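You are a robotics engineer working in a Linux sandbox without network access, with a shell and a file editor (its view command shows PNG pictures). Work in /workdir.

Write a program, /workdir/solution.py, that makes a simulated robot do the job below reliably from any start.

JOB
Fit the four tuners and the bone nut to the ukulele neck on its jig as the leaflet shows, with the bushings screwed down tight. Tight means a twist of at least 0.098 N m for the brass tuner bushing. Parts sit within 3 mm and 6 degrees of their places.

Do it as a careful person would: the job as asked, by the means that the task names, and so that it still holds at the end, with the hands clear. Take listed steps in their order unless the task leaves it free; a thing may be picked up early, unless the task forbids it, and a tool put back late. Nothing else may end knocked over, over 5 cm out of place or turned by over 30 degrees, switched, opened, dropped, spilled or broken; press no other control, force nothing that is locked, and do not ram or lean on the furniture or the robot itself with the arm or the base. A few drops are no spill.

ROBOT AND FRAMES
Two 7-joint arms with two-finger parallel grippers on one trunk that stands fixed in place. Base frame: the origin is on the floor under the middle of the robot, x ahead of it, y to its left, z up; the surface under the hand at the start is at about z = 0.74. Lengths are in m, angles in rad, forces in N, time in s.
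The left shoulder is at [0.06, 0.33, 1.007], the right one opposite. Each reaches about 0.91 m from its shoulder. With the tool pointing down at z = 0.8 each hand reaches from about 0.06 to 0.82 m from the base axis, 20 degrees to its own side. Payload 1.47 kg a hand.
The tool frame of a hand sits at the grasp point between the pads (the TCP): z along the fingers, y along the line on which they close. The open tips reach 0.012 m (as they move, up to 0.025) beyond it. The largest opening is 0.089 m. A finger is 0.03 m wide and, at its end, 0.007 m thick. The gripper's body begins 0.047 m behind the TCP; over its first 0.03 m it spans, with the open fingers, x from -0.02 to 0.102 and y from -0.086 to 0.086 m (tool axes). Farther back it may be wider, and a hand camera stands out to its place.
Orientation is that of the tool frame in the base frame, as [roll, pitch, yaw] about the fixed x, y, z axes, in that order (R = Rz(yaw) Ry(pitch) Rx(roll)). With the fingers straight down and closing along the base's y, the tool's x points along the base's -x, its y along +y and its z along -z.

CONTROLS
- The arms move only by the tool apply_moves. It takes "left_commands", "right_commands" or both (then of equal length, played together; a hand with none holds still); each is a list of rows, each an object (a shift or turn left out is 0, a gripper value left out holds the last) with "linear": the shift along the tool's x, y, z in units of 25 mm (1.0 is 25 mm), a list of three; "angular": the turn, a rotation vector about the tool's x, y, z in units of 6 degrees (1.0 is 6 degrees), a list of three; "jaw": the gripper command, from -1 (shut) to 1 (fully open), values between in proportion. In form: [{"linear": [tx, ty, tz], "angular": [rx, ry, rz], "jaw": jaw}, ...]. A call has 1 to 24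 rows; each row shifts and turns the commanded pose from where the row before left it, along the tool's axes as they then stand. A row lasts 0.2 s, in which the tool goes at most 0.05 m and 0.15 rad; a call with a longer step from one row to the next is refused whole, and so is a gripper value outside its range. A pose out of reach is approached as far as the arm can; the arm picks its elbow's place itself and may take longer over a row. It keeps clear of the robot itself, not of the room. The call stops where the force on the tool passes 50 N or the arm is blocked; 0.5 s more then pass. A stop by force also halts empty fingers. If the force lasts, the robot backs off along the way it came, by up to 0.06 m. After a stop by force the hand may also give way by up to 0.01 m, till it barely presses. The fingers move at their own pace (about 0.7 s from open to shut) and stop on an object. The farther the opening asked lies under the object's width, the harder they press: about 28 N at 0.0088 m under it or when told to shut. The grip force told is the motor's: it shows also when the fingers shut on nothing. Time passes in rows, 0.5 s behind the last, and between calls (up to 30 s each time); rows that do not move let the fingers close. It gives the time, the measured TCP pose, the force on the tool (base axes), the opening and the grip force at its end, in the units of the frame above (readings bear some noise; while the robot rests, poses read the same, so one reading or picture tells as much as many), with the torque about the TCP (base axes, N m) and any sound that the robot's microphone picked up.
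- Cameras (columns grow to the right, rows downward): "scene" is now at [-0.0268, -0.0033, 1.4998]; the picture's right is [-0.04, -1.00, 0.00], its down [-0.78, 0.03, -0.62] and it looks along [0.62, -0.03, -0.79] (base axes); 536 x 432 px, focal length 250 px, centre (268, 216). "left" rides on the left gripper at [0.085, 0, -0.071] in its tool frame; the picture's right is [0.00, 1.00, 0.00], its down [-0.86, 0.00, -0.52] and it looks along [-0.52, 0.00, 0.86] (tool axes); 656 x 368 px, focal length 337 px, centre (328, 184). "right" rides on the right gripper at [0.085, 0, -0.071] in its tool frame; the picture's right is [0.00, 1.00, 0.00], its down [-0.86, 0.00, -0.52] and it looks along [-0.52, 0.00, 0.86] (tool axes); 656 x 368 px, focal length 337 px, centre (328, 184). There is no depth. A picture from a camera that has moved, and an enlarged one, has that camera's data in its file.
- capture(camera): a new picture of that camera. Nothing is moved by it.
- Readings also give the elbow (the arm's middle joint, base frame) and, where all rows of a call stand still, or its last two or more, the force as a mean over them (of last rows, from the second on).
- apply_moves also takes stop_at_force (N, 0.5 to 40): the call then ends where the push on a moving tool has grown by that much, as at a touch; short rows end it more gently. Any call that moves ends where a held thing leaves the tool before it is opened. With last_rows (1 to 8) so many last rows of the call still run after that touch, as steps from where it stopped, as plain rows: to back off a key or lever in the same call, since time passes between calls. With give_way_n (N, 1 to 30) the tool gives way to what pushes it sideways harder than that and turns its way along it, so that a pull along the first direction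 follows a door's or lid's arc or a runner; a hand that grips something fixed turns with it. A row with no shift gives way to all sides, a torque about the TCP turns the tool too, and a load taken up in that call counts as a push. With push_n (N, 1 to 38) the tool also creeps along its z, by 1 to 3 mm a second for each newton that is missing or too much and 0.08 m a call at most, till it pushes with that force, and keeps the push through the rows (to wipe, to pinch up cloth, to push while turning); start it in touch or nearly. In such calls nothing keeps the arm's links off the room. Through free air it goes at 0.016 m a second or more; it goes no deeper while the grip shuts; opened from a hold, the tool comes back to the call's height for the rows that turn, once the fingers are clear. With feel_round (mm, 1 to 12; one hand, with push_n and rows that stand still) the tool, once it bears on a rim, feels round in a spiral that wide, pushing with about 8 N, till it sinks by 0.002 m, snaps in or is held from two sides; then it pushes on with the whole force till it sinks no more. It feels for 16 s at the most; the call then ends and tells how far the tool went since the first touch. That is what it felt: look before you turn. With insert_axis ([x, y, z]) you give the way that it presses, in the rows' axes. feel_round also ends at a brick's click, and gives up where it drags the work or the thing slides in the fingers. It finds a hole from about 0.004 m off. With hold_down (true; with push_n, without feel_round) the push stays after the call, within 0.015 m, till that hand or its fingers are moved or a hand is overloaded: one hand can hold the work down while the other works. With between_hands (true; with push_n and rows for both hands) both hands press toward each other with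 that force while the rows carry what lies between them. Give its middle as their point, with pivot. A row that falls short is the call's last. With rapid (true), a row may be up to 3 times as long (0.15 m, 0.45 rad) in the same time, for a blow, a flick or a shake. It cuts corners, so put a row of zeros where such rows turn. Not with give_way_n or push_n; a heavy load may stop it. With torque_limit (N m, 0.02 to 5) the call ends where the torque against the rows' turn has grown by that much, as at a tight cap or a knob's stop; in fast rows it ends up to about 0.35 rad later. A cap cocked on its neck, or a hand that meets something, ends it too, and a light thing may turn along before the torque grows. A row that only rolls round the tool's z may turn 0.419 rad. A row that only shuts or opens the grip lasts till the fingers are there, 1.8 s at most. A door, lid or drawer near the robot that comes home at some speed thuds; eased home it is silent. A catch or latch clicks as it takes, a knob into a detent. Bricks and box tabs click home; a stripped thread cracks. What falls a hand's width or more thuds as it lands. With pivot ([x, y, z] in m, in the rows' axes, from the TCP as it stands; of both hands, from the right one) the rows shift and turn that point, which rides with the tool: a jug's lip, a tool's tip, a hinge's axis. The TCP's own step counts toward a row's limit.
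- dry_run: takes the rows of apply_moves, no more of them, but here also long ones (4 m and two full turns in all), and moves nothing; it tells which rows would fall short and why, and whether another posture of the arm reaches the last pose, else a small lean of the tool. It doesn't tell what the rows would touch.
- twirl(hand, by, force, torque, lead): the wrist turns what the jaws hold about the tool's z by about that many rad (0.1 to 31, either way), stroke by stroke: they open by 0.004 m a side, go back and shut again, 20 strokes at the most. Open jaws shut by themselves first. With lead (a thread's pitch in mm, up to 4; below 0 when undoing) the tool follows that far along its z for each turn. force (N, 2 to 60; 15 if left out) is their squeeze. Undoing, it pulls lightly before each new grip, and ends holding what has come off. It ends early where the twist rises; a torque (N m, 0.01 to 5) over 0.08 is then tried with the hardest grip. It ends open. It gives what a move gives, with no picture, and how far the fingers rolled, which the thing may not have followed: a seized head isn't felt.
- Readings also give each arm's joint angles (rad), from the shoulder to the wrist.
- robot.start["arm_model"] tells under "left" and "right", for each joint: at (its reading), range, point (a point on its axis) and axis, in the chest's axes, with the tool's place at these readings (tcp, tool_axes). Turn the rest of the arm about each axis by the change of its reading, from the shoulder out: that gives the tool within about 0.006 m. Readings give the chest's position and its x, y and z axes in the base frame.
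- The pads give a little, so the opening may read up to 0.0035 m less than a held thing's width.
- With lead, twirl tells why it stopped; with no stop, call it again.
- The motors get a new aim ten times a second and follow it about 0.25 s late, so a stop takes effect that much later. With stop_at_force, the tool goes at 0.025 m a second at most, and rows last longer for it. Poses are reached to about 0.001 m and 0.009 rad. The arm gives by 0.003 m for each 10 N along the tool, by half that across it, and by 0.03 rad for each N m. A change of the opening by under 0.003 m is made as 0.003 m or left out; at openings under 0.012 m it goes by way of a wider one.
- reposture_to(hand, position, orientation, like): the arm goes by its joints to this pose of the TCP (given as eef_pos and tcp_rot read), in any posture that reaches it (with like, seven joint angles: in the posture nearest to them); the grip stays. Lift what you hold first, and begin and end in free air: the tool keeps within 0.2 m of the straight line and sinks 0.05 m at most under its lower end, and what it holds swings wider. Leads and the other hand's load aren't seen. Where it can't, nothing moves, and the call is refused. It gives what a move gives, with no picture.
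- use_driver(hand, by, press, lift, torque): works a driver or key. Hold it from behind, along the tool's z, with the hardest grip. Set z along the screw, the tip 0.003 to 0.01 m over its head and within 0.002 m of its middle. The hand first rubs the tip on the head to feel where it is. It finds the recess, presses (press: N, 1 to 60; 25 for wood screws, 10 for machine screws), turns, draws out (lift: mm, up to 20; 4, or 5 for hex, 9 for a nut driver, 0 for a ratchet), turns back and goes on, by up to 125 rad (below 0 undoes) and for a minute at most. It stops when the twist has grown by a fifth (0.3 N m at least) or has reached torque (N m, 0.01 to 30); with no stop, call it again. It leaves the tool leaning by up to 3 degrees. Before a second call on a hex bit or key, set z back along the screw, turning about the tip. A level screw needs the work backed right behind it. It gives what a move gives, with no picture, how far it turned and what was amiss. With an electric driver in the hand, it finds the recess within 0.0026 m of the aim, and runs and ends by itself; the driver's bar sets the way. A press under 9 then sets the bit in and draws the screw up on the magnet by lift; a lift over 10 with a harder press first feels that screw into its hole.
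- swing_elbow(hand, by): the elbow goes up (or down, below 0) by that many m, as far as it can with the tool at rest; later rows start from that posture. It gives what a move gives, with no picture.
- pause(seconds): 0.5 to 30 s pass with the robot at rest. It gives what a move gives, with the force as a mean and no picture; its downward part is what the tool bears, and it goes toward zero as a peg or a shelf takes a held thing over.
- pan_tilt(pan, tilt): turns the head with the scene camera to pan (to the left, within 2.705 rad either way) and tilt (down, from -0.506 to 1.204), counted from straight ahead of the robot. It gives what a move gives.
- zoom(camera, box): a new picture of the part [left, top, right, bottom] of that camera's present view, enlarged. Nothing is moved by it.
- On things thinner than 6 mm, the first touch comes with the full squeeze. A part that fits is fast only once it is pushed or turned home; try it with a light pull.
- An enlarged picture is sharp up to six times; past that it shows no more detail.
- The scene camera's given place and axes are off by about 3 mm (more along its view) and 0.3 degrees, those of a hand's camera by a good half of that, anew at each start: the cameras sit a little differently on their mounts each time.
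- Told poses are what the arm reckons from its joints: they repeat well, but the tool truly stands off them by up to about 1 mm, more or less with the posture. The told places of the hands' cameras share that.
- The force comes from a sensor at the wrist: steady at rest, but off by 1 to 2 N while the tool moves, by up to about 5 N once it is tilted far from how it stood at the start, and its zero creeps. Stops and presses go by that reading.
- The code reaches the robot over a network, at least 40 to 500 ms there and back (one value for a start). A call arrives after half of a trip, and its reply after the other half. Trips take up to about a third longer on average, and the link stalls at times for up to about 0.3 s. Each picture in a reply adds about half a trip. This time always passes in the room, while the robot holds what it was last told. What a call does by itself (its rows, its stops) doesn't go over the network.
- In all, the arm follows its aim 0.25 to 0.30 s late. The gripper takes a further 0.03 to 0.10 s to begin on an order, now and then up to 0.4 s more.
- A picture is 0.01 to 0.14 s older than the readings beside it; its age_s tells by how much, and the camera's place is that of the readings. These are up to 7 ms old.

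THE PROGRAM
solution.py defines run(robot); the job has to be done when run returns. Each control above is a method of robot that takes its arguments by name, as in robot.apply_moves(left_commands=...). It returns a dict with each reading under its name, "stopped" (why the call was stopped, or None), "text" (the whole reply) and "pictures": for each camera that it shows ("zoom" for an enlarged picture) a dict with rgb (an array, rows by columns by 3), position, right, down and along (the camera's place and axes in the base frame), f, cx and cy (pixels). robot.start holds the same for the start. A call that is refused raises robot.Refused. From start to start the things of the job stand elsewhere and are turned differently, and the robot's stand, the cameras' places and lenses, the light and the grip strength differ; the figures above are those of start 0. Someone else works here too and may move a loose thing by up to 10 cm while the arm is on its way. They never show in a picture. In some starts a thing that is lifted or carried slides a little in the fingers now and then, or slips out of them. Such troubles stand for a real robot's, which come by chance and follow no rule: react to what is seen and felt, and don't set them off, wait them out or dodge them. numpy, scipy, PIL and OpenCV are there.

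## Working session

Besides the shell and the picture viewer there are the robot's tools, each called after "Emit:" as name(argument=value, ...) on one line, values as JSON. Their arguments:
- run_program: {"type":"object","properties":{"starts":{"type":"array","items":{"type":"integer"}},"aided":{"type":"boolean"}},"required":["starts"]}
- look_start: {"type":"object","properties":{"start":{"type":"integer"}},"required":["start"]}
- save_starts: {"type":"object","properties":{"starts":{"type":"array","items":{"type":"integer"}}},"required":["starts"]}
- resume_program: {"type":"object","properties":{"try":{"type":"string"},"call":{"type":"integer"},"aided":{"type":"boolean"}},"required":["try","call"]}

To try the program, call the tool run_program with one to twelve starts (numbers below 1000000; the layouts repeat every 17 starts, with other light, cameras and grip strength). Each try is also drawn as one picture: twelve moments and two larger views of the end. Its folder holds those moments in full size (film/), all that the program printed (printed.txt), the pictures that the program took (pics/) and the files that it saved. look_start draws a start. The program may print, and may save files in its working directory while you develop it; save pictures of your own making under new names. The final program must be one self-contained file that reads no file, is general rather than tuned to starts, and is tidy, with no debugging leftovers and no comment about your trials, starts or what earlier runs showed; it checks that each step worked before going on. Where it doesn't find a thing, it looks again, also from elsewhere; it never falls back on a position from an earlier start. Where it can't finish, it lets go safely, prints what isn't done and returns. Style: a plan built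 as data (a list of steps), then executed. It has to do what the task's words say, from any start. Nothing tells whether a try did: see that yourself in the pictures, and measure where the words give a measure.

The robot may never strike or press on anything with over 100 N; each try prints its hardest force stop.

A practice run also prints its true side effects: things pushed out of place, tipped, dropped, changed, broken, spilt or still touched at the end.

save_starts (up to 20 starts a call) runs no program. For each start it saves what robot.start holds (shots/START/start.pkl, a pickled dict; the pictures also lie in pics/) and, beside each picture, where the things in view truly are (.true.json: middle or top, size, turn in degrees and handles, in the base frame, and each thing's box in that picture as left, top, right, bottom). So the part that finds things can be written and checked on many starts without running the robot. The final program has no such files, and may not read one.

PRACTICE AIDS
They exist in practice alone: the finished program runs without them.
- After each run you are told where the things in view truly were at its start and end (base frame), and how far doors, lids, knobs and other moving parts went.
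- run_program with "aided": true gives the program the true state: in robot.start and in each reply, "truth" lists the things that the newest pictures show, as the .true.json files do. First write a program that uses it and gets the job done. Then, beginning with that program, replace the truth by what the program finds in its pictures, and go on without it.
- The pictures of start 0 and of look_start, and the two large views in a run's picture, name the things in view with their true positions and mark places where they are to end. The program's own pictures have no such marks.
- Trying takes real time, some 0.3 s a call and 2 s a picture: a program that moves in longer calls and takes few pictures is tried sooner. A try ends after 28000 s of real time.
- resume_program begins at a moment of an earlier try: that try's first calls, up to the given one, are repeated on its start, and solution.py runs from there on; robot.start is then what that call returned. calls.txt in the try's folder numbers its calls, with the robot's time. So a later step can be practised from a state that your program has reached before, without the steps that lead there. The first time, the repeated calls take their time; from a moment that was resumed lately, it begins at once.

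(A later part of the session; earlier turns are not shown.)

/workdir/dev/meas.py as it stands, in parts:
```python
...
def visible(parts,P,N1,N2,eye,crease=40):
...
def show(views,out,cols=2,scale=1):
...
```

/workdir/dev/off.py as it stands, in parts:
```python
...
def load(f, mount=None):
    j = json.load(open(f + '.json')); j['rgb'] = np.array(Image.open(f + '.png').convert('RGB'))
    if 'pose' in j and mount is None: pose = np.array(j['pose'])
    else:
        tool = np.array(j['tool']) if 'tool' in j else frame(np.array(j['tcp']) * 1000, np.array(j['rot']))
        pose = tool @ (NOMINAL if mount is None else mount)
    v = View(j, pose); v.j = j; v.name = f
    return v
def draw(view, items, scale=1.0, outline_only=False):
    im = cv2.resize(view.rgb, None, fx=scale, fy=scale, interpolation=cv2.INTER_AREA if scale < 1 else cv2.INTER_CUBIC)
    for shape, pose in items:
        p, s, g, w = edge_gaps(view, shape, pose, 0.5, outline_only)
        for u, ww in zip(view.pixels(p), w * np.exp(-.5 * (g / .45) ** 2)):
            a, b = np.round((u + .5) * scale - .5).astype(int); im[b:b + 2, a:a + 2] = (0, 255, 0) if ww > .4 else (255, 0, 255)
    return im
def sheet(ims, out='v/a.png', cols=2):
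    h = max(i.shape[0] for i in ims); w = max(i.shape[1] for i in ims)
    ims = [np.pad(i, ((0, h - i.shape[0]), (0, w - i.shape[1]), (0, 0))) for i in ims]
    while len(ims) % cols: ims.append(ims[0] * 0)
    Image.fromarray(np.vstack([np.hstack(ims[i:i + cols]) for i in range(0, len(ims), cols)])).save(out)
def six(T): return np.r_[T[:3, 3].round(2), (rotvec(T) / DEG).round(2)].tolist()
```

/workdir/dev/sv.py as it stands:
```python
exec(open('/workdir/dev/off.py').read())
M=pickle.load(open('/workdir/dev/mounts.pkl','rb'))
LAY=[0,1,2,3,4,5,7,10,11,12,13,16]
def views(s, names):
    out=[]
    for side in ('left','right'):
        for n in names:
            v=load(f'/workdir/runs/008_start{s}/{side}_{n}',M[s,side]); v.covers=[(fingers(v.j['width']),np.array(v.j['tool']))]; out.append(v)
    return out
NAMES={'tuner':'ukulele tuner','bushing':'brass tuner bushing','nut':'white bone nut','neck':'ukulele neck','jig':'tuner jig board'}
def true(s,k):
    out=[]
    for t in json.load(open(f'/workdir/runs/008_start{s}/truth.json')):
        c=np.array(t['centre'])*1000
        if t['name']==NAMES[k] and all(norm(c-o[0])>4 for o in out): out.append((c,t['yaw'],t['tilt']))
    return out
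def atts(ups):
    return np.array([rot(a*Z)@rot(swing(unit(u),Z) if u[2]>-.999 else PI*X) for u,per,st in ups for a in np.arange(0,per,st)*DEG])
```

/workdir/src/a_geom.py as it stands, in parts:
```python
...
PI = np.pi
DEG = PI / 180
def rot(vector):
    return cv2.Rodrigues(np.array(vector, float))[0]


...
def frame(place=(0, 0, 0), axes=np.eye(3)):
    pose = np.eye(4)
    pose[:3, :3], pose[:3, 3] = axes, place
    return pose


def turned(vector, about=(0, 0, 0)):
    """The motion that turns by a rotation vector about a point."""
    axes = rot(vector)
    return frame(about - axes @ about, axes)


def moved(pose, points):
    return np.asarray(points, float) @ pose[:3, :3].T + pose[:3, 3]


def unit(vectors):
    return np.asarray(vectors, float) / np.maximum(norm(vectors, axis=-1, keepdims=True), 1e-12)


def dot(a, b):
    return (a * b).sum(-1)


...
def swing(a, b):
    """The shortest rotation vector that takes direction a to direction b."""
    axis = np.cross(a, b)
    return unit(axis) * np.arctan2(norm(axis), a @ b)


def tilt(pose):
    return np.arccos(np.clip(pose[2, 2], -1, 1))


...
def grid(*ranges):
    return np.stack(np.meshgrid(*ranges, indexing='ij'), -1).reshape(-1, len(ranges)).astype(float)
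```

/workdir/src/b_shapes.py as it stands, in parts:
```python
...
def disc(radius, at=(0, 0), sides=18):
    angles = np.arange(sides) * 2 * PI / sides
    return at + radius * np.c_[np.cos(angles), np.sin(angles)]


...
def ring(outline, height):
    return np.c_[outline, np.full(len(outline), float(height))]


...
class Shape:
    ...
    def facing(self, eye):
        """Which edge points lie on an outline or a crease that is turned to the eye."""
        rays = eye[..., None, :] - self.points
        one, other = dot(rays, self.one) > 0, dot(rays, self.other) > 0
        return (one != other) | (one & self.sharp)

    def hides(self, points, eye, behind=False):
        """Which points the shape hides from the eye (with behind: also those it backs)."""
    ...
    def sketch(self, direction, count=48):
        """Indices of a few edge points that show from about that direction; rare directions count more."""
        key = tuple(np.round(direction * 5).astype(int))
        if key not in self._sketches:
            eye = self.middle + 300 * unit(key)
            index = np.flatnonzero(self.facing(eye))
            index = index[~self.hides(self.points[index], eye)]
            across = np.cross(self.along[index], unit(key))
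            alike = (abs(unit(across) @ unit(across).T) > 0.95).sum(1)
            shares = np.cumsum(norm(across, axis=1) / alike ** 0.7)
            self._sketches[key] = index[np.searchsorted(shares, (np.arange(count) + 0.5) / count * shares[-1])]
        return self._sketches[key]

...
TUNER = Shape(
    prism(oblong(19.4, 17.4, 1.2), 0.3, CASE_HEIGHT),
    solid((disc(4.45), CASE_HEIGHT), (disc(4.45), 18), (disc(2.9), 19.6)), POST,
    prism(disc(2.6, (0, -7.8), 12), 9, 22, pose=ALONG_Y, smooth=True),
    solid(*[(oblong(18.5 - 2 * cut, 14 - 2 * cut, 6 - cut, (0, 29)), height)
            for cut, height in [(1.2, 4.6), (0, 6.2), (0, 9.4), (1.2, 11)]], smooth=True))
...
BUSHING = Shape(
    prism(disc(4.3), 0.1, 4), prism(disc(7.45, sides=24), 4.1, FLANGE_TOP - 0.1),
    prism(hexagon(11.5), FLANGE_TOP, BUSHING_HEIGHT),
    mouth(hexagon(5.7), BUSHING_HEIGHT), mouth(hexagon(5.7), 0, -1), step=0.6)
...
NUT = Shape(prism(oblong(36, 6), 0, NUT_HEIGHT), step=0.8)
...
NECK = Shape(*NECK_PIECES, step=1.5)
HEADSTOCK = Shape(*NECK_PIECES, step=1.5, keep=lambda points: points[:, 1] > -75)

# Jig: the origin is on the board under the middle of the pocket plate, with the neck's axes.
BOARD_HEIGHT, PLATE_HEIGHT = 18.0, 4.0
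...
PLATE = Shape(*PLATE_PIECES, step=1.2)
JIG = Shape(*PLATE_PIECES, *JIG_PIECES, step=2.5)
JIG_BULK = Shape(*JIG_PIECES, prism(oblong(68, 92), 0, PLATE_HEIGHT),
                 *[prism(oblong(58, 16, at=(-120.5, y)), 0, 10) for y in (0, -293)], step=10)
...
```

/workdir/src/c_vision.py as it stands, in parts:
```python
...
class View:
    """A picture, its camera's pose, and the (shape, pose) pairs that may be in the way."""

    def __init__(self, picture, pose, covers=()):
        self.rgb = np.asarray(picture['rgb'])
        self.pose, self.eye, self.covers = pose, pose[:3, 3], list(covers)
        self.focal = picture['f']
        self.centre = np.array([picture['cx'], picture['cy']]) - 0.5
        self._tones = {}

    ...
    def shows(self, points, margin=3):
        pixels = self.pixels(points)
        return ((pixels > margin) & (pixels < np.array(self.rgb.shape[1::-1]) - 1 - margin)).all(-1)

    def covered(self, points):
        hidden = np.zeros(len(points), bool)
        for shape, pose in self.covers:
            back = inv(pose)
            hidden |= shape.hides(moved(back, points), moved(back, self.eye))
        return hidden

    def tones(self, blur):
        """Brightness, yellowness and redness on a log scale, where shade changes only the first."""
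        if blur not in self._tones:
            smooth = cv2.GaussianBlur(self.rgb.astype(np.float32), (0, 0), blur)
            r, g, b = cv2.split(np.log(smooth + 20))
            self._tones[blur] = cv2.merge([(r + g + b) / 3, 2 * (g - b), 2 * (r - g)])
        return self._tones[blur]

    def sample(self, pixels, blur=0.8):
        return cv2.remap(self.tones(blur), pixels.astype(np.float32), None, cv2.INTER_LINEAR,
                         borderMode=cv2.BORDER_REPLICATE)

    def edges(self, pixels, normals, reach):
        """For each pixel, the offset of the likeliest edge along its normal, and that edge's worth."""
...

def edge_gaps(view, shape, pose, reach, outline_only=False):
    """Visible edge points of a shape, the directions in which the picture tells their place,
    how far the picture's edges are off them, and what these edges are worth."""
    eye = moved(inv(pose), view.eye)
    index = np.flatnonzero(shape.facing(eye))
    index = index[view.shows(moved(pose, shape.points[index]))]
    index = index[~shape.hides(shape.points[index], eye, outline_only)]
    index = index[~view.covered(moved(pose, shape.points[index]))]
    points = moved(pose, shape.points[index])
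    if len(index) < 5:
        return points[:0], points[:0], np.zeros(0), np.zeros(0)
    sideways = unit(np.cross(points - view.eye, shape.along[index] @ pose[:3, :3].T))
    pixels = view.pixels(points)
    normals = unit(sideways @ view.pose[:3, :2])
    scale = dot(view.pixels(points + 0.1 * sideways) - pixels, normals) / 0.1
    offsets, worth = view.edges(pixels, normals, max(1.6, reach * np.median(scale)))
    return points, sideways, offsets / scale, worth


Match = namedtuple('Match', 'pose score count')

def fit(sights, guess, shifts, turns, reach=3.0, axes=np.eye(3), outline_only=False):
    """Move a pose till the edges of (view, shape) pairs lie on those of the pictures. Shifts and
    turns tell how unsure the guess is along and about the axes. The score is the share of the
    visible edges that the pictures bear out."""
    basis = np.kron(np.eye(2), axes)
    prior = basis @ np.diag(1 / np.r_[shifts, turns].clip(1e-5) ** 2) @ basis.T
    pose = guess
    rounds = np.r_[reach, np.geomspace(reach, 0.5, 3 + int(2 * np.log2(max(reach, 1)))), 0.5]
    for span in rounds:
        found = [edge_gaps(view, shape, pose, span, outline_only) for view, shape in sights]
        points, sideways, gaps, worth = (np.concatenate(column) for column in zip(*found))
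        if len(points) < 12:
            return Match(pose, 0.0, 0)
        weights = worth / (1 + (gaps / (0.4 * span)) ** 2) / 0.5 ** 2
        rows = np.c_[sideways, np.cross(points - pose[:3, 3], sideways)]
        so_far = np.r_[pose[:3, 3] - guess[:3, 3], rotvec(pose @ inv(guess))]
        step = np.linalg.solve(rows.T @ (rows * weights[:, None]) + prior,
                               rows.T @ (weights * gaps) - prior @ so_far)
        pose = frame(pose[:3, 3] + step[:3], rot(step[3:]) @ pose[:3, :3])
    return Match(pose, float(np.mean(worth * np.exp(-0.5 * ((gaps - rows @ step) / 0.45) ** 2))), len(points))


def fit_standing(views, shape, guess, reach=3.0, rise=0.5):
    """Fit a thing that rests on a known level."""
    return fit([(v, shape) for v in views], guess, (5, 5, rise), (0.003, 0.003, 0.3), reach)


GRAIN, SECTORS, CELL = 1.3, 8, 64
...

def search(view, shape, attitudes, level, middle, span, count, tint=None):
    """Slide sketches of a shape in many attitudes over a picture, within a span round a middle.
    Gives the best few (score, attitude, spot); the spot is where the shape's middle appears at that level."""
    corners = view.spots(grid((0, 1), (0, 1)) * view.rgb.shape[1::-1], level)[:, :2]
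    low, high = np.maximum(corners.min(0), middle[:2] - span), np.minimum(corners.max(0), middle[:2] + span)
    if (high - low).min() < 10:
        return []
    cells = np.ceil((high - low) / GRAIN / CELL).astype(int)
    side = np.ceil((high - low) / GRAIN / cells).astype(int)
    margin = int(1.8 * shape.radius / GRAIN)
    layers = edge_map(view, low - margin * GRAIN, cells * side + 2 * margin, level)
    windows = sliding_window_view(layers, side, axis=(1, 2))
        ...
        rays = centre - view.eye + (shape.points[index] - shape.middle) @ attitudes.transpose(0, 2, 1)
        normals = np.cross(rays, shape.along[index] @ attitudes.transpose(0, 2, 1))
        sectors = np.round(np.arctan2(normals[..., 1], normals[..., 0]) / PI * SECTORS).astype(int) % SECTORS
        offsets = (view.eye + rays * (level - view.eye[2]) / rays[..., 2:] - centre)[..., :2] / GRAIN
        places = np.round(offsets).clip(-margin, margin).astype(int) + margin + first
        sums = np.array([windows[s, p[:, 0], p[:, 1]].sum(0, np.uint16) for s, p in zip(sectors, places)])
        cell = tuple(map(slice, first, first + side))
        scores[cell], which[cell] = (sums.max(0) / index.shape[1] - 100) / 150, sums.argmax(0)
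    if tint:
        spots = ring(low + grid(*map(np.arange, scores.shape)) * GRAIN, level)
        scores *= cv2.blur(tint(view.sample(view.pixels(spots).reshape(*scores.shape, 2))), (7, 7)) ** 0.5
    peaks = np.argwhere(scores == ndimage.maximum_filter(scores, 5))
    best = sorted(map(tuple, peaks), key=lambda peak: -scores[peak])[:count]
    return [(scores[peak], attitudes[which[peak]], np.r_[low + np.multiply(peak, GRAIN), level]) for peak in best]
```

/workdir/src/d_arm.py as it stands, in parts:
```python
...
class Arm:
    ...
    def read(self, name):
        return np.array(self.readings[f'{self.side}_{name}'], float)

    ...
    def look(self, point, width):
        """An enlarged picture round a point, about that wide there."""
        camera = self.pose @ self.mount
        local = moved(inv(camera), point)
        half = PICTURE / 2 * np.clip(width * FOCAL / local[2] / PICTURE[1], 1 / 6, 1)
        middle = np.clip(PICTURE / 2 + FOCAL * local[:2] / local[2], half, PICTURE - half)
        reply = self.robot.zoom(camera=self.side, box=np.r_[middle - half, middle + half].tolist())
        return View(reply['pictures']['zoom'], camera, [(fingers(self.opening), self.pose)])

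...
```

```bash
cd /workdir && python3 - <<'E'
s=open('src/b_shapes.py').read()
s=s.replace("alike = (abs(unit(across) @ unit(across).T) > 0.95).sum(1)","alike = 1 + (abs(unit(across) @ unit(across).T) > 0.95).sum(1)")
open('src/b_shapes.py','w').write(s)
s=open('src/c_vision.py').read()
a=s.index("def edge_gaps"); b=s.index("Match = namedtuple")
s=s[:a]+'''def visible(view, shape, pose, outline_only=False):
    """Indices of the edge points of a shape that a picture should show."""
    eye = moved(inv(pose), view.eye)
    index = np.flatnonzero(shape.facing(eye))
    index = index[view.shows(moved(pose, shape.points[index]))]
    index = index[~shape.hides(shape.points[index], eye, outline_only)]
    return index[~view.covered(moved(pose, shape.points[index]))]


def edge_gaps(view, shape, pose, index, reach):
    """Edge points of a shape, the directions in which a picture tells their place,
    how far the picture's edges are off them, and what these edges are worth."""
    points = moved(pose, shape.points[index])
    if len(index) < 5:
        return points[:0], points[:0], np.zeros(0), np.zeros(0)
    sideways = unit(np.cross(points - view.eye, shape.along[index] @ pose[:3, :3].T))
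    pixels = view.pixels(points)
    normals = unit(sideways @ view.pose[:3, :2])
    scale = dot(view.pixels(points + 0.1 * sideways) - pixels, normals) / 0.1
    offsets, worth = view.edges(pixels, normals, max(1.6, reach * np.median(scale)))
    return points, sideways, offsets / scale, worth


'''+s[b:]
a=s.index("    pose = guess\n"); b=s.index("        points, sideways, gaps, worth = (np")
s=s[:a]+'''    pose = guess
    for turn, span in enumerate(np.r_[reach, np.geomspace(reach, 0.5, 3 + int(2 * np.log2(max(reach, 1)))), 0.5]):
        if turn % 2 == 0:
            indices = [visible(view, shape, pose, outline_only) for view, shape in sights]
        found = [edge_gaps(view, shape, pose, index, span) for (view, shape), index in zip(sights, indices)]
'''+s[b:]
s=s.replace("def search(view, shape, attitudes, level, middle, span, count, tint=None):","def search(view, shape, attitudes, level, middle, span, count, likely):")
s=s.replace('''    Gives the best few (score, attitude, spot); the spot is where the shape's middle appears at that level."""''','''    Gives the best few (score, attitude, spot); the spot is where the shape's middle appears at that
    level. likely(spots, tones) weighs the scores."""''')
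a=s.index("    if tint:"); b=s.index("    peaks = np.argwhere(")
s=s[:a]+'''    spots = ring(low + grid(*map(np.arange, scores.shape)) * GRAIN, level).reshape(*scores.shape, 3)
    scores *= cv2.blur(likely(spots, view.sample(view.pixels(spots))), (7, 7))
'''+s[b:]
s=s.replace("attitudes[which[peak]], np.r_[low + np.multiply(peak, GRAIN), level]) for","attitudes[which[peak]], spots[peak]) for")
open('src/c_vision.py','w').write(s)
s=open('dev/off.py').read()
s=s.replace("edge_gaps(view, shape, pose, 0.5, outline_only)","edge_gaps(view, shape, pose, visible(view, shape, pose, outline_only), 0.5)")
open('dev/off.py','w').write(s)
E
cat > src/e_kinds.py <<'E'


# ---------------------------------------------------------------- kinds of things

# A way to lie: the thing's own direction that points up, how many turn-overs it is from upright,
# and how far off it may be let go and still settle so.
Stance = namedtuple('Stance', 'up rank basin')

# A way to be gripped: the line on which the jaws close, the width, and points midway between the
# faces that the pads should cover.
Grip = namedtuple('Grip', 'axis width patch cost')


def polar(slope, bearing=0):
    """The direction at so many degrees from z."""
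    return rot(bearing * DEG * Z) @ rot(slope * DEG * Y) @ Z


def attitudes(*rows):
    """Rotations for rows of (direction that points up, degrees till the looks repeat, step)."""
    return np.array([rot(yaw * DEG * Z) @ rot(swing(unit(up + 1e-6 * X), Z))
                     for up, period, step in rows for yaw in range(0, period, step)])


def patch(axis, across, heights):
    """Points on the upright plane through the origin that is square to an axis."""
    aside, height = grid(across, heights).T
    return np.outer(aside, np.cross(Z, axis)) + np.outer(height, Z)


def above(values, limit, width):
    return 1 / (1 + np.exp((limit - values) / width))


def brassy(tones):
    """Brass is yellow, or white where it mirrors the lamp."""
    return 0.65 + 0.35 * np.maximum(above(tones[..., 1], 0.85, 0.12), above(tones[..., 0], 5.55, 0.02))


def pale(tones):
    return 0.6 + 0.4 * above(tones[..., 2], -0.22, 0.06) * above(-tones[..., 1], -0.65, 0.1)


def any_tint(tones):
    return np.ones(tones.shape[:-1])


@dataclass(eq=False)
class Kind:
    name: str
    shape: Shape
    total: int
    attitudes: np.ndarray
    tint: callable
    least_score: float
    stances: list = ()
    fitting_grips: list = ()
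    other_grips: list = ()


TUNER_KIND = Kind(
    'tuner', TUNER, 4,
    attitudes(*[(up, 360, 10) for up in (Z, X, -X, Y, polar(140, -90))]), any_tint, 0.36,
    [Stance(Z, 0, 28 * DEG), Stance(X, 1, 15 * DEG), Stance(-X, 1, 15 * DEG), Stance(Y, 1, 15 * DEG)],
    [Grip(X, 20, patch(X, range(-7, 8, 2), range(3, 13, 2)), 0)],
    [Grip(polar(90, a), 5.8, patch(X, [0], range(22, 39, 2)), 1) for a in range(0, 180, 15)])

BUSHING_KIND = Kind(
    'bushing', BUSHING, 4,
    attitudes((Z, 60, 15), (-Z, 60, 15), (polar(96), 360, 20), (polar(104, 90), 360, 20),
              (polar(52), 360, 20), (polar(140), 360, 30)), brassy, 0.5,
    [Stance(Z, 0, 16 * DEG), Stance(-Z, 3, 20 * DEG)]
    + [Stance(polar(slope, a), rank, basin * DEG)
       for slope, rank, basin in [(50, 1, 10), (100, 2, 16)] for a in range(0, 360, 10)],
    [Grip(polar(90, a), 12, patch(polar(90, a), range(-3, 4, 2), np.arange(6.5, 11.5)), 0) for a in (30, 90, 150)],
    [Grip(polar(90, a), 15, patch(polar(90, a), (-1, 0, 1), (3.6, 4.6, 5.6)), 1) for a in range(0, 180, 15)]
    + [Grip(Z, 11.5, ring(disc(3.5, sides=12), 5.75), 1)])

NUT_KIND = Kind(
    'nut', NUT, 1,
    attitudes((Z, 180, 10), (Y, 180, 10), (X, 180, 20),
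              *[(up, 360, 12) for a in (20, 38, 55) for up in (polar(a), polar(90, 90 - a))]), pale, 0.5,
    [Stance(Z, 0, 18 * DEG), Stance(-Z, 0, 18 * DEG), Stance(Y, 1, 30 * DEG), Stance(-Y, 1, 30 * DEG)],
    [Grip(Y, 6, patch(Y, range(-15, 16, 2), range(6, 11)), 0)],
    [Grip(X, 36, patch(X, (-2, 0, 2), range(2, 10)), 1),
     Grip(Z, 10.8, ring(grid(range(-15, 16, 2), (-2, 0, 2)), 5.4), 1)])

NECK_KIND = Kind('neck', HEADSTOCK, 1, attitudes((Z, 360, 5)), any_tint, 0.4)
PLATE_KIND = Kind('pocket plate', PLATE, 1, attitudes((Z, 180, 5)), any_tint, 0.35)


@dataclass(eq=False)
class Thing:
    kind: Kind
    pose: np.ndarray

    @property
    def middle(self):
        return moved(self.pose, self.kind.shape.middle)

    @property
    def points(self):
        return moved(self.pose, self.kind.shape.points)


# ---------------------------------------------------------------- heights on the table

TABLE = 740.0
CLUTTER_HEIGHT = 25.0


def round_brush(width):
    return cv2.getStructuringElement(cv2.MORPH_ELLIPSE, (width, width))


class Ground:
    """How high things stand over each square millimetre of the table."""
    CORNER, SIZE = np.array([100, -650]), np.array([950, 1350])

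    def __init__(self, bodies=(), heights=None):
        self.heights = np.full(self.SIZE, TABLE, np.float32) if heights is None else heights.copy()
        self._widened = {}
        for shape, pose in bodies:
            self.add(shape, pose)

    def cells(self, points):
        cells = (points[..., :2] - self.CORNER + 0.5).astype(int).clip(0, self.SIZE - 1)
        return cells[..., 0], cells[..., 1]

    def add(self, shape, pose):
        window = tuple(slice(max(c.min() - 6, 0), c.max() + 6) for c in self.cells(moved(pose, shape.points)))
        heights = self.heights[window]
        spots = grid(*map(np.arange, heights.shape)) + self.CORNER + [w.start for w in window]
        for planes in shape.bodies:
            planes = planes @ inv(pose)
            slopes = np.where(abs(planes[:, 2]) < 1e-4, 1e-4, planes[:, 2])
            levels = -(spots @ planes[:, :2].T + planes[:, 3]) / slopes
            top, bottom = levels[:, slopes > 0].min(1), levels[:, slopes < 0].max(1)
            np.maximum(heights, np.where(top > bottom, top, 0).reshape(heights.shape), out=heights)

    def under(self, points, margin=0):
        """The greatest height within a margin of each point."""
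        if margin not in self._widened:
            self._widened[margin] = cv2.dilate(self.heights, round_brush(2 * margin + 1))
        return self._widened[margin][self.cells(points)]

    def room(self, points, margin):
        """How high the lowest of each set of points is over the ground."""
        return (points[..., 2] - self.under(points, margin)).min(-1)

    def levels(self, point, span):
        """The levels on which a thing could rest near a point."""
        heights = np.sort(self.under(point[:2] + grid((-1, 0, 1), (-1, 0, 1)) * span))
        return heights[np.r_[True, np.diff(heights) > 3]]


def clutter(views, jig):
    """Heights for what is neither bare table nor known: low, but rising steeply behind the jig
    where it is wide or unseen. Narrow strips are tape."""
    size = Ground.SIZE // 2
    spots = ring(grid(*map(np.arange, size)) * 2 + 0.5 + Ground.CORNER, TABLE)
    local = moved(inv(jig), spots)
    in_front = (abs(local[:, 0] + 220) < 50) & (abs(local[:, 1] + 135) < 190)
    bare, seen, shown = np.zeros((3, len(spots)), bool)
    for camera in {view.camera for view in views}:
        samples = []
        for view in [v for v in views if v.camera == camera]:
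            index = np.flatnonzero(view.shows(spots))
            shown[index] = True
            index = index[~view.covered(spots[index])]
            pixels = view.pixels(spots[index]).round().astype(int)
            samples.append((index, view.tones(1.5)[pixels[:, 1], pixels[:, 0], 1:]))
        index, tints = (np.concatenate(column) for column in zip(*samples))
        seen[index] = True
        bare[index[norm(tints - np.median(tints[in_front[index]], axis=0), axis=1) < 0.24]] = True
    behind = local[:, 0] > 85
    foreign = np.uint8((seen & ~bare) | (behind & ~shown)).reshape(size)
    low = cv2.morphologyEx(foreign, cv2.MORPH_OPEN, round_brush(9))
    wide = cv2.morphologyEx(foreign, cv2.MORPH_OPEN, round_brush(31)) * behind.reshape(size)
    heights = TABLE + CLUTTER_HEIGHT * low + np.minimum(8 * cv2.distanceTransform(wide, cv2.DIST_L2, 5), 250)
    return np.kron(heights, np.ones((2, 2))).astype(np.float32)


def detect(views, kind, ground, middle, span, tries):
    """Things of a kind that the pictures show near a place, as matches, the best first."""
    shape = kind.shape

    def likely(spots, tones):
        return kind.tint(tones) * (ground.under(spots) < TABLE + 70)

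    hits = [(score, view, attitude, spot) for view in views for score, attitude, spot
            in search(view, shape, kind.attitudes, TABLE + 20, middle, span, max(4, 3 * tries // len(views)), likely)]
    matches = []
    for _, view, attitude, spot in sorted(hits, key=lambda hit: -hit[0]):
        rise = -((shape.points - shape.middle) @ attitude[2]).min()
        for level in ground.levels(spot, 8 + 0.3 * shape.radius):
            centre = view.spots(view.pixels(spot[None]), level + rise)[0]
            known = any(m.score > 1.15 * kind.least_score and norm(moved(m.pose, shape.middle) - centre) < 4
                        for m in matches)
            if len(matches) < tries and not known and abs(ground.levels(centre, 0.4 * shape.radius) - level).min() < 3:
                guess = frame(centre - attitude @ shape.middle, attitude)
                sights = [(v, shape) for v in views if v.shows(centre, -20)]
                matches.append(fit(sights, guess, (3, 3, 1), (0.1, 0.1, 0.3)))
    return sorted(matches, key=lambda m: -m.score)
E
python3 - <<'E'
s=open('/workdir/src/c_vision.py').read()
s=s.replace('''    def __init__(self, picture, pose, covers=()):
        self.rgb = np.asarray(picture['rgb'])
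''','''    def __init__(self, camera, picture, pose, covers=()):
        self.camera, self.rgb = camera, np.asarray(picture['rgb'])
''')
open('/workdir/src/c_vision.py','w').write(s)
s=open('/workdir/src/d_arm.py').read()
s=s.replace("return View(reply['pictures']","return View(self.side, reply['pictures']")
open('/workdir/src/d_arm.py','w').write(s)
s=open('/workdir/dev/off.py').read()
s=s.replace("v = View(j, pose)","v = View(j.get('side'), j, pose)")
open('/workdir/dev/off.py','w').write(s)
E
cat > dev/s4.py <<'E'
exec(open('/workdir/dev/sv.py').read())
ims=[]
for s in map(int,sys.argv[2:]):
    W=views(s,['wide']); V=views(s,[f's{i}' for i in range(6)]); c=true(s,'jig')[0][0]; t=time.time()
    g=Ground(heights=np.full(Ground.SIZE,758,np.float32))
    ms=detect(W,PLATE_KIND,g,np.array([600,50,758]),np.array([250,400]),8)
    js=sorted([fit_standing(W,JIG,m.pose@turned(a*Z),5) for m in ms[:3] for a in (0,PI)],key=lambda m:-m.score)
    J=fit_standing(V,JIG,js[0].pose,3,.01)
    print(s,'plate',[round(m.score,2) for m in ms[:4]],'jig',[round(m.score,2) for m in js],six(frame(-(c+(40,135.5,3)))@J.pose),round(J.score,2),round(time.time()-t,1)); J=J.pose
    t=time.time(); g=Ground([(JIG_BULK,J)])
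    ms=detect(V,NECK_KIND,g,c,np.array([260,280]),8); Nk=fit([(v,NECK) for v in V],ms[0].pose,(3,3,1),(.02,.02,.05))
    print('  neck',[round(m.score,2) for m in ms[:5]],six(inv(J)@Nk.pose),round(Nk.score,2),round(time.time()-t,1)); Nk=Nk.pose
    for v in V: v.covers+=[(JIG_BULK,J),(NECK,Nk)]
    t=time.time(); h=clutter(V,J); tc_=time.time()-t
    g=Ground([(JIG_BULK,J),(NECK,Nk)],h); g2=Ground([(JIG_BULK,J),(NECK,Nk)],np.where(h>TABLE+26,h,TABLE).astype(np.float32))
    for k,K in (('tuner',TUNER_KIND),('bushing',BUSHING_KIND),('nut',NUT_KIND)):
        t=time.time(); ms=detect(V,K,g2,c,np.array([260,280]),50); T=true(s,k); out=[]
        mid=lambda m:moved(m.pose,K.shape.middle)
        for tc,yaw,tl in T:
            m=[m for m in ms if norm(mid(m)-tc)<3.5]
            out.append(f'{m[0].score:.2f}/{tilt(m[0].pose)/DEG:.0f}v{tl}' if m else f'MISS{tc}')
            if m: g.add(K.shape,m[0].pose)
        f=[m for m in ms if all(norm(mid(m)-x[0])>12 for x in T)]
        print('  ',k,*out,'false',[(round(m.score,2),m.count,(mid(m)-c).round().tolist()) for m in f[:2]],round(time.time()-t,1))
    im=g.heights[200:850,int(c[1])+650-400:int(c[1])+650+400]; ims.append(cv2.resize(cv2.applyColorMap(np.uint8(((im-740)*3).clip(0,255)),cv2.COLORMAP_JET)[::-1,::-1,::-1],None,fx=.5,fy=.5))
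sheet(ims,sys.argv[1],3)
E
(python3 dev/s4.py v/a.png 0 1 2 3 4 5 > /tmp/a.txt 2>&1 & python3 dev/s4.py v/b.png 7 10 11 12 13 16 > /tmp/b.txt 2>&1; wait); cat /tmp/a.txt /tmp/b.txt
```

```text
/workdir/src/e_kinds.py:32: RuntimeWarning: overflow encountered in exp
  return 1 / (1 + np.exp((limit - values) / width))
numpy/_core/fromnumeric.py:3860: RuntimeWarning: Mean of empty slice.
  return _methods._mean(a, axis=axis, dtype=dtype,
numpy/_core/_methods.py:136: RuntimeWarning: invalid value encountered in divide
  ret = um.true_divide(
0 plate [0.41, 0.33, 0.32, 0.3] jig [0.37, 0.18, 0.17, 0.15, 0.14, 0.11] [-0.12, -0.48, -1.06, 0.26, 0.54, -0.01] 0.55 5.1
  neck [0.4, 0.36, 0.28, 0.25, 0.23] [-120.06, -0.83, 5.56, -1.54, -2.7, 0.13] 0.44 7.1
   tuner 0.49/0v0 0.43/0v0 0.51/0v0 0.53/88v90 false [(0.37, 708, [-17.0, -61.0, 22.0]), (0.37, 708, [-17.0, -61.0, 22.0])] 6.2
   bushing 0.51/1v0 0.57/2v0 0.56/2v0 0.63/0v0 false [(0.58, 22, [-94.0, -182.0, 9.0]), (0.52, 937, [-57.0, -262.0, -8.0])] 4.6
   nut MISS[ 701. -213.  745.] false [(0.67, 402, [-79.0, -83.0, 45.0]), (0.66, 370, [-84.0, -95.0, 34.0])] 6.1
1 plate [0.39, 0.38, 0.32, 0.32] jig [0.39, 0.39, 0.17, 0.13, 0.13, 0.12] [-0.49, -0.32, -1.45, 0.2, 0.41, -0.09] 0.57 4.3
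  neck [0.4, 0.39, 0.29, 0.21, 0.2] [-124.55, -0.99, 1.82, -0.35, 1.87, -0.21] 0.36 6.3
   tuner 0.42/2v0 0.43/0v0 0.48/0v0 0.45/0v0 false [(0.37, 728, [-149.0, -68.0, 3.0]), (0.36, 1156, [-16.0, 14.0, 23.0])] 6.8
   bushing 0.50/177v180 0.57/1v0 0.58/2v0 0.60/1v0 false [(0.57, 469, [-97.0, -270.0, -9.0]), (0.43, 827, [-98.0, -161.0, 31.0])] 4.8
   nut MISS[ 566. -110.  745.] false [(0.71, 349, [-77.0, -129.0, 36.0]), (0.7, 402, [-77.0, -129.0, 28.0])] 5.6
2 plate [0.35, 0.33, 0.33, 0.32] jig [0.19, 0.17, 0.17, 0.13, 0.12, 0.11] [-118.47, -297.59, -2.84, -2.12, 1.13, -1.05] 0.11 3.7
  neck [0.29, 0.23, 0.21, 0.21, 0.2] [-22.43, 293.71, -1.18, 3.6, 8.01, 0.4] 0.32 7.3
   tuner MISS[558.  74. 778.] 0.45/1v0 MISS[573. -86. 778.] MISS[606.  77. 778.] false [(0.35, 1054, [-145.0, -14.0, 6.0]), (0.34, 1044, [-145.0, -13.0, 6.0])] 7.8
   bushing MISS[ 630. -108.  764.] MISS[610. -30. 764.] MISS[ 673. -123.  764.] MISS[ 596. -179.  764.] false [(0.5, 901, [-95.0, -181.0, 12.0]), (0.49, 883, [-94.0, -181.0, 13.0])] 6.9
   nut MISS[698.  73. 745.] false [(0.67, 209, [-81.0, -117.0, -2.0]), (0.63, 458, [-76.0, 72.0, 7.0])] 5.4
3 plate [0.41, 0.39, 0.34, 0.31] jig [0.44, 0.44, 0.17, 0.17, 0.15, 0.1] [-0.24, -0.54, -1.75, 0.02, 0.39, -0.02] 0.59 4.6
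  neck [0.42, 0.38, 0.29, 0.26, 0.26] [-119.74, -1.1, 3.47, -2.43, 0.58, -0.18] 0.44 6.4
   tuner 0.50/0v0 0.48/0v0 0.48/1v0 0.49/1v0 false [(0.43, 551, [117.0, -55.0, 3.0]), (0.39, 576, [119.0, -74.0, 4.0])] 5.6
   bushing 0.62/3v0 0.64/4v0 0.63/3v0 0.54/2v0 false [(0.56, 577, [-66.0, -177.0, 43.0]), (0.44, 265, [-95.0, -270.0, -8.0])] 5.8
   nut 0.54/8v0 false [(0.7, 182, [-96.0, -122.0, 19.0]), (0.7, 296, [-79.0, -149.0, 43.0])] 5.9
4 plate [0.4, 0.39, 0.27, 0.27] jig [0.4, 0.4, 0.15, 0.15, 0.1, 0.09] [0.31, 0.16, -1.17, 0.13, -0.36, -0.01] 0.49 4.8
  neck [0.4, 0.34, 0.27, 0.25, 0.21] [-123.84, -1.83, 5.01, -0.25, 2.33, -0.21] 0.37 6.6
   tuner 0.39/1v0 0.42/1v0 0.38/0v0 0.42/1v0 false [(0.35, 959, [21.0, 27.0, 22.0]), (0.35, 318, [-93.0, -121.0, 10.0])] 8.9
   bushing 0.59/2v0 0.58/3v0 0.28/8v104 0.29/5v96 false [(0.48, 480, [-57.0, -269.0, -9.0]), (0.45, 518, [-58.0, -269.0, -8.0])] 6.1
   nut 0.57/1v0 false [(0.55, 486, [-79.0, 72.0, 27.0]), (0.55, 494, [-79.0, 61.0, 30.0])] 6.5
5 plate [0.31, 0.27, 0.26, 0.26] jig [0.32, 0.29, 0.14, 0.12, 0.12, 0.11] [-0.19, 0.06, -3.3, -0.16, -0.46, -0.23] 0.44 4.2
  neck [0.39, 0.36, 0.35, 0.27, 0.24] [-124.14, -2.52, 5.62, -0.44, 2.09, 0.04] 0.33 6.9
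   tuner 0.42/0v0 0.52/0v0 0.48/0v0 0.48/0v0 false [(0.42, 728, [-180.0, -52.0, 5.0]), (0.38, 786, [-158.0, -35.0, 5.0])] 7.1
   bushing 0.65/0v0 0.66/2v0 0.66/1v0 0.27/9v96 false [(0.53, 591, [-78.0, -179.0, 32.0]), (0.53, 610, [-74.0, -179.0, 33.0])] 4.9
   nut 0.76/54v55 false [(0.79, 402, [-77.0, -120.0, 37.0]), (0.73, 405, [-84.0, -94.0, 28.0])] 4.1
/workdir/src/e_kinds.py:32: RuntimeWarning: overflow encountered in exp
  return 1 / (1 + np.exp((limit - values) / width))
7 plate [0.39, 0.35, 0.35, 0.34] jig [0.31, 0.31, 0.14, 0.14, 0.14, 0.1] [0.18, -0.16, -0.25, -0.03, -0.3, -0.07] 0.48 4.8
  neck [0.41, 0.37, 0.26, 0.26, 0.25] [-120.05, -1.56, 2.78, -3.22, 1.92, -0.04] 0.41 7.5
   tuner 0.42/0v0 0.52/0v0 0.44/1v0 MISS[ 557. -345.  762.] false [(0.42, 167, [-82.0, 58.0, 26.0]), (0.35, 708, [-20.0, -62.0, 25.0])] 7.6
   bushing 0.53/1v0 0.71/2v0 0.66/1v0 0.67/2v0 false [(0.55, 827, [-59.0, -263.0, -10.0]), (0.53, 565, [-71.0, -176.0, 49.0])] 4.4
   nut MISS[ 647. -313.  755.] false [(0.72, 402, [-78.0, -139.0, 52.0]), (0.7, 266, [-72.0, -120.0, 46.0])] 5.1
10 plate [0.33, 0.29, 0.29, 0.29] jig [0.34, 0.33, 0.13, 0.13, 0.12, 0.11] [0.74, 0.07, -1.24, -0.17, -0.18, -0.2] 0.49 4.3
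  neck [0.43, 0.37, 0.28, 0.23, 0.19] [-119.84, -1.86, 3.11, -2.57, -1.74, 0.31] 0.43 7.4
   tuner 0.44/0v0 0.48/0v0 MISS[482.  26. 760.] 0.43/3v0 false [(0.36, 729, [-122.0, -25.0, 4.0]), (0.35, 768, [-154.0, 38.0, 2.0])] 7.3
   bushing 0.53/2v0 0.53/3v0 0.63/2v0 0.56/3v0 false [(0.62, 548, [-62.0, -270.0, -9.0]), (0.61, 309, [-86.0, -270.0, -9.0])] 5.5
   nut 0.73/37v38 false [(0.72, 74, [-91.0, 19.0, 11.0]), (0.7, 86, [-95.0, -141.0, 11.0])] 5.6
11 plate [0.34, 0.33, 0.33, 0.32] jig [0.3, 0.22, 0.12, 0.11, 0.11, 0.11] [-0.14, -0.37, -1.26, 0.08, -0.17, 0.17] 0.56 3.2
  neck [0.35, 0.35, 0.28, 0.26, 0.24] [-124.19, -0.52, 4.27, 0.17, 2.69, -0.28] 0.31 5.7
   tuner 0.42/1v0 0.49/0v0 0.41/1v0 0.47/0v0 false [(0.37, 702, [-18.0, -128.0, 23.0]), (0.37, 983, [93.0, -81.0, 23.0])] 8.2
   bushing 0.55/4v0 0.59/2v0 0.59/1v0 0.65/2v0 false [(0.58, 870, [-56.0, -263.0, -8.0]), (0.52, 648, [-81.0, -179.0, 31.0])] 4.8
   nut 0.58/8v0 false [(0.78, 402, [-76.0, -95.0, 35.0]), (0.75, 402, [-76.0, -120.0, 35.0])] 5.1
12 plate [0.33, 0.33, 0.31, 0.3] jig [0.14, 0.13, 0.12, 0.11, 0.11, 0.11] [-118.74, -260.35, -1.11, -4.78, 3.72, 178.9] 0.09 4.0
  neck [0.27, 0.26, 0.24, 0.22, 0.21] [21.14, -256.77, -1.09, 17.82, -5.01, -178.84] 0.28 5.4
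   tuner MISS[634. 108. 778.] MISS[608.  48. 778.] 0.41/1v0 0.38/89v90 false [(0.31, 835, [-170.0, 37.0, 6.0]), (0.26, 1038, [26.0, 33.0, 22.0])] 7.6
   bushing MISS[603. 189. 764.] MISS[724. 169. 764.] 0.61/1v0 0.67/178v180 false [(0.55, 428, [78.0, 18.0, -8.0]), (0.49, 377, [78.0, 18.0, -9.0])] 3.8
   nut 0.57/3v0 false [(0.5, 494, [-88.0, -106.0, 20.0]), (0.5, 413, [-81.0, -106.0, 8.0])] 5.9
13 plate [0.42, 0.32, 0.32, 0.31] jig [0.51, 0.17, 0.16, 0.16, 0.15, 0.14] [-0.67, 0.75, -1.93, -0.09, 0.73, 0.08] 0.57 4.5
  neck [0.43, 0.41, 0.3, 0.28, 0.26] [-119.72, -0.44, 3.67, -0.97, 0.14, -0.04] 0.53 6.1
   tuner 0.56/0v0 0.46/1v0 0.55/1v0 0.50/90v90 false [(0.42, 628, [-13.0, -67.0, 21.0]), (0.42, 331, [-90.0, -177.0, 11.0])] 6.9
   bushing 0.69/3v0 0.35/174v0 0.61/4v0 MISS[638. -13. 764.] false [(0.64, 642, [-75.0, -178.0, 37.0]), (0.62, 641, [-66.0, -178.0, 39.0])] 5.1
   nut MISS[ 702. -177.  743.] false [(0.76, 20, [-83.0, -179.0, 14.0]), (0.75, 321, [-73.0, -120.0, 39.0])] 6.2
16 plate [0.44, 0.43, 0.33, 0.33] jig [0.43, 0.43, 0.19, 0.19, 0.16, 0.15] [-0.35, 0.81, -2.27, 0.04, -0.03, -0.05] 0.54 5.2
  neck [0.39, 0.36, 0.24, 0.19, 0.18] [-119.23, -2.48, -0.13, -3.63, 0.71, -0.25] 0.39 5.6
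   tuner 0.45/0v0 0.41/0v0 0.43/1v0 0.44/1v0 false [(0.35, 733, [-24.0, 36.0, 22.0]), (0.33, 65, [-90.0, -156.0, 22.0])] 8.9
   bushing 0.52/177v180 0.64/1v0 0.54/3v0 0.68/1v0 false [(0.43, 610, [-73.0, -175.0, 45.0]), (0.43, 700, [-56.0, -268.0, -7.0])] 5.8
   nut 0.65/0v0 false [(0.74, 106, [-97.0, -170.0, 17.0]), (0.66, 494, [-81.0, 73.0, 25.0])] 6.3
```

```bash
cd /workdir && cat > dev/s5.py <<'E'
exec(open('/workdir/dev/sv.py').read())
ims=[]
for s in (13,4):
    V=views(s,[f's{i}' for i in range(6)]); c=true(s,'jig')[0][0]
    J=fit_standing(V,JIG,frame(c+(40,135.5,3)),2,.01).pose
    for e in range(4):
        vs=V[3*e:3*e+3]; m=fit([(v,JIG) for v in vs],J,(1,1,.5),(.002,)*3,2); print(six(inv(J)@m.pose),round(m.score,2))
        for v in vs: v.pose=J@inv(m.pose)@v.pose; v.eye=v.pose[:3,3]
    Nk=J@frame((-120,0,10)); m=fit([(v,NECK) for v in V],Nk,(3,3,1),(.02,.02,.05),1.5); print('neck',six(inv(J)@m.pose),m.score)
    for i in (0,1,4,10): ims.append(draw(V[i],[(NECK,Nk)]))
sheet(ims[:4]+ims[5:7],'v/a.png',2)
E
python3 dev/s5.py
```

```text
[-0.24, 0.59, -1.53, -0.05, 0.19, -0.02] 0.77
[0.07, 0.34, -1.28, -0.12, -0.1, 0.13] 0.77
[0.13, -0.25, -0.76, -0.12, 0.01, -0.02] 0.79
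[2.26, -0.65, 0.24, -0.1, -0.08, -0.09] 0.63
neck [-119.99, -0.06, 9.3, -0.25, -0.29, 0.04] 0.6616247831953755
[0.8, 0.17, -0.73, -0.02, 0.13, 0.05] 0.72
[-0.1, -1.04, -0.82, -0.11, -0.11, 0.14] 0.78
[0.26, -0.48, -0.35, -0.16, 0.07, -0.12] 0.73
[0.69, 0.4, 0.06, -0.06, -0.05, -0.13] 0.61
neck [-119.99, -0.15, 10.23, -0.34, -0.0, 0.03] 0.6149159902385316
```

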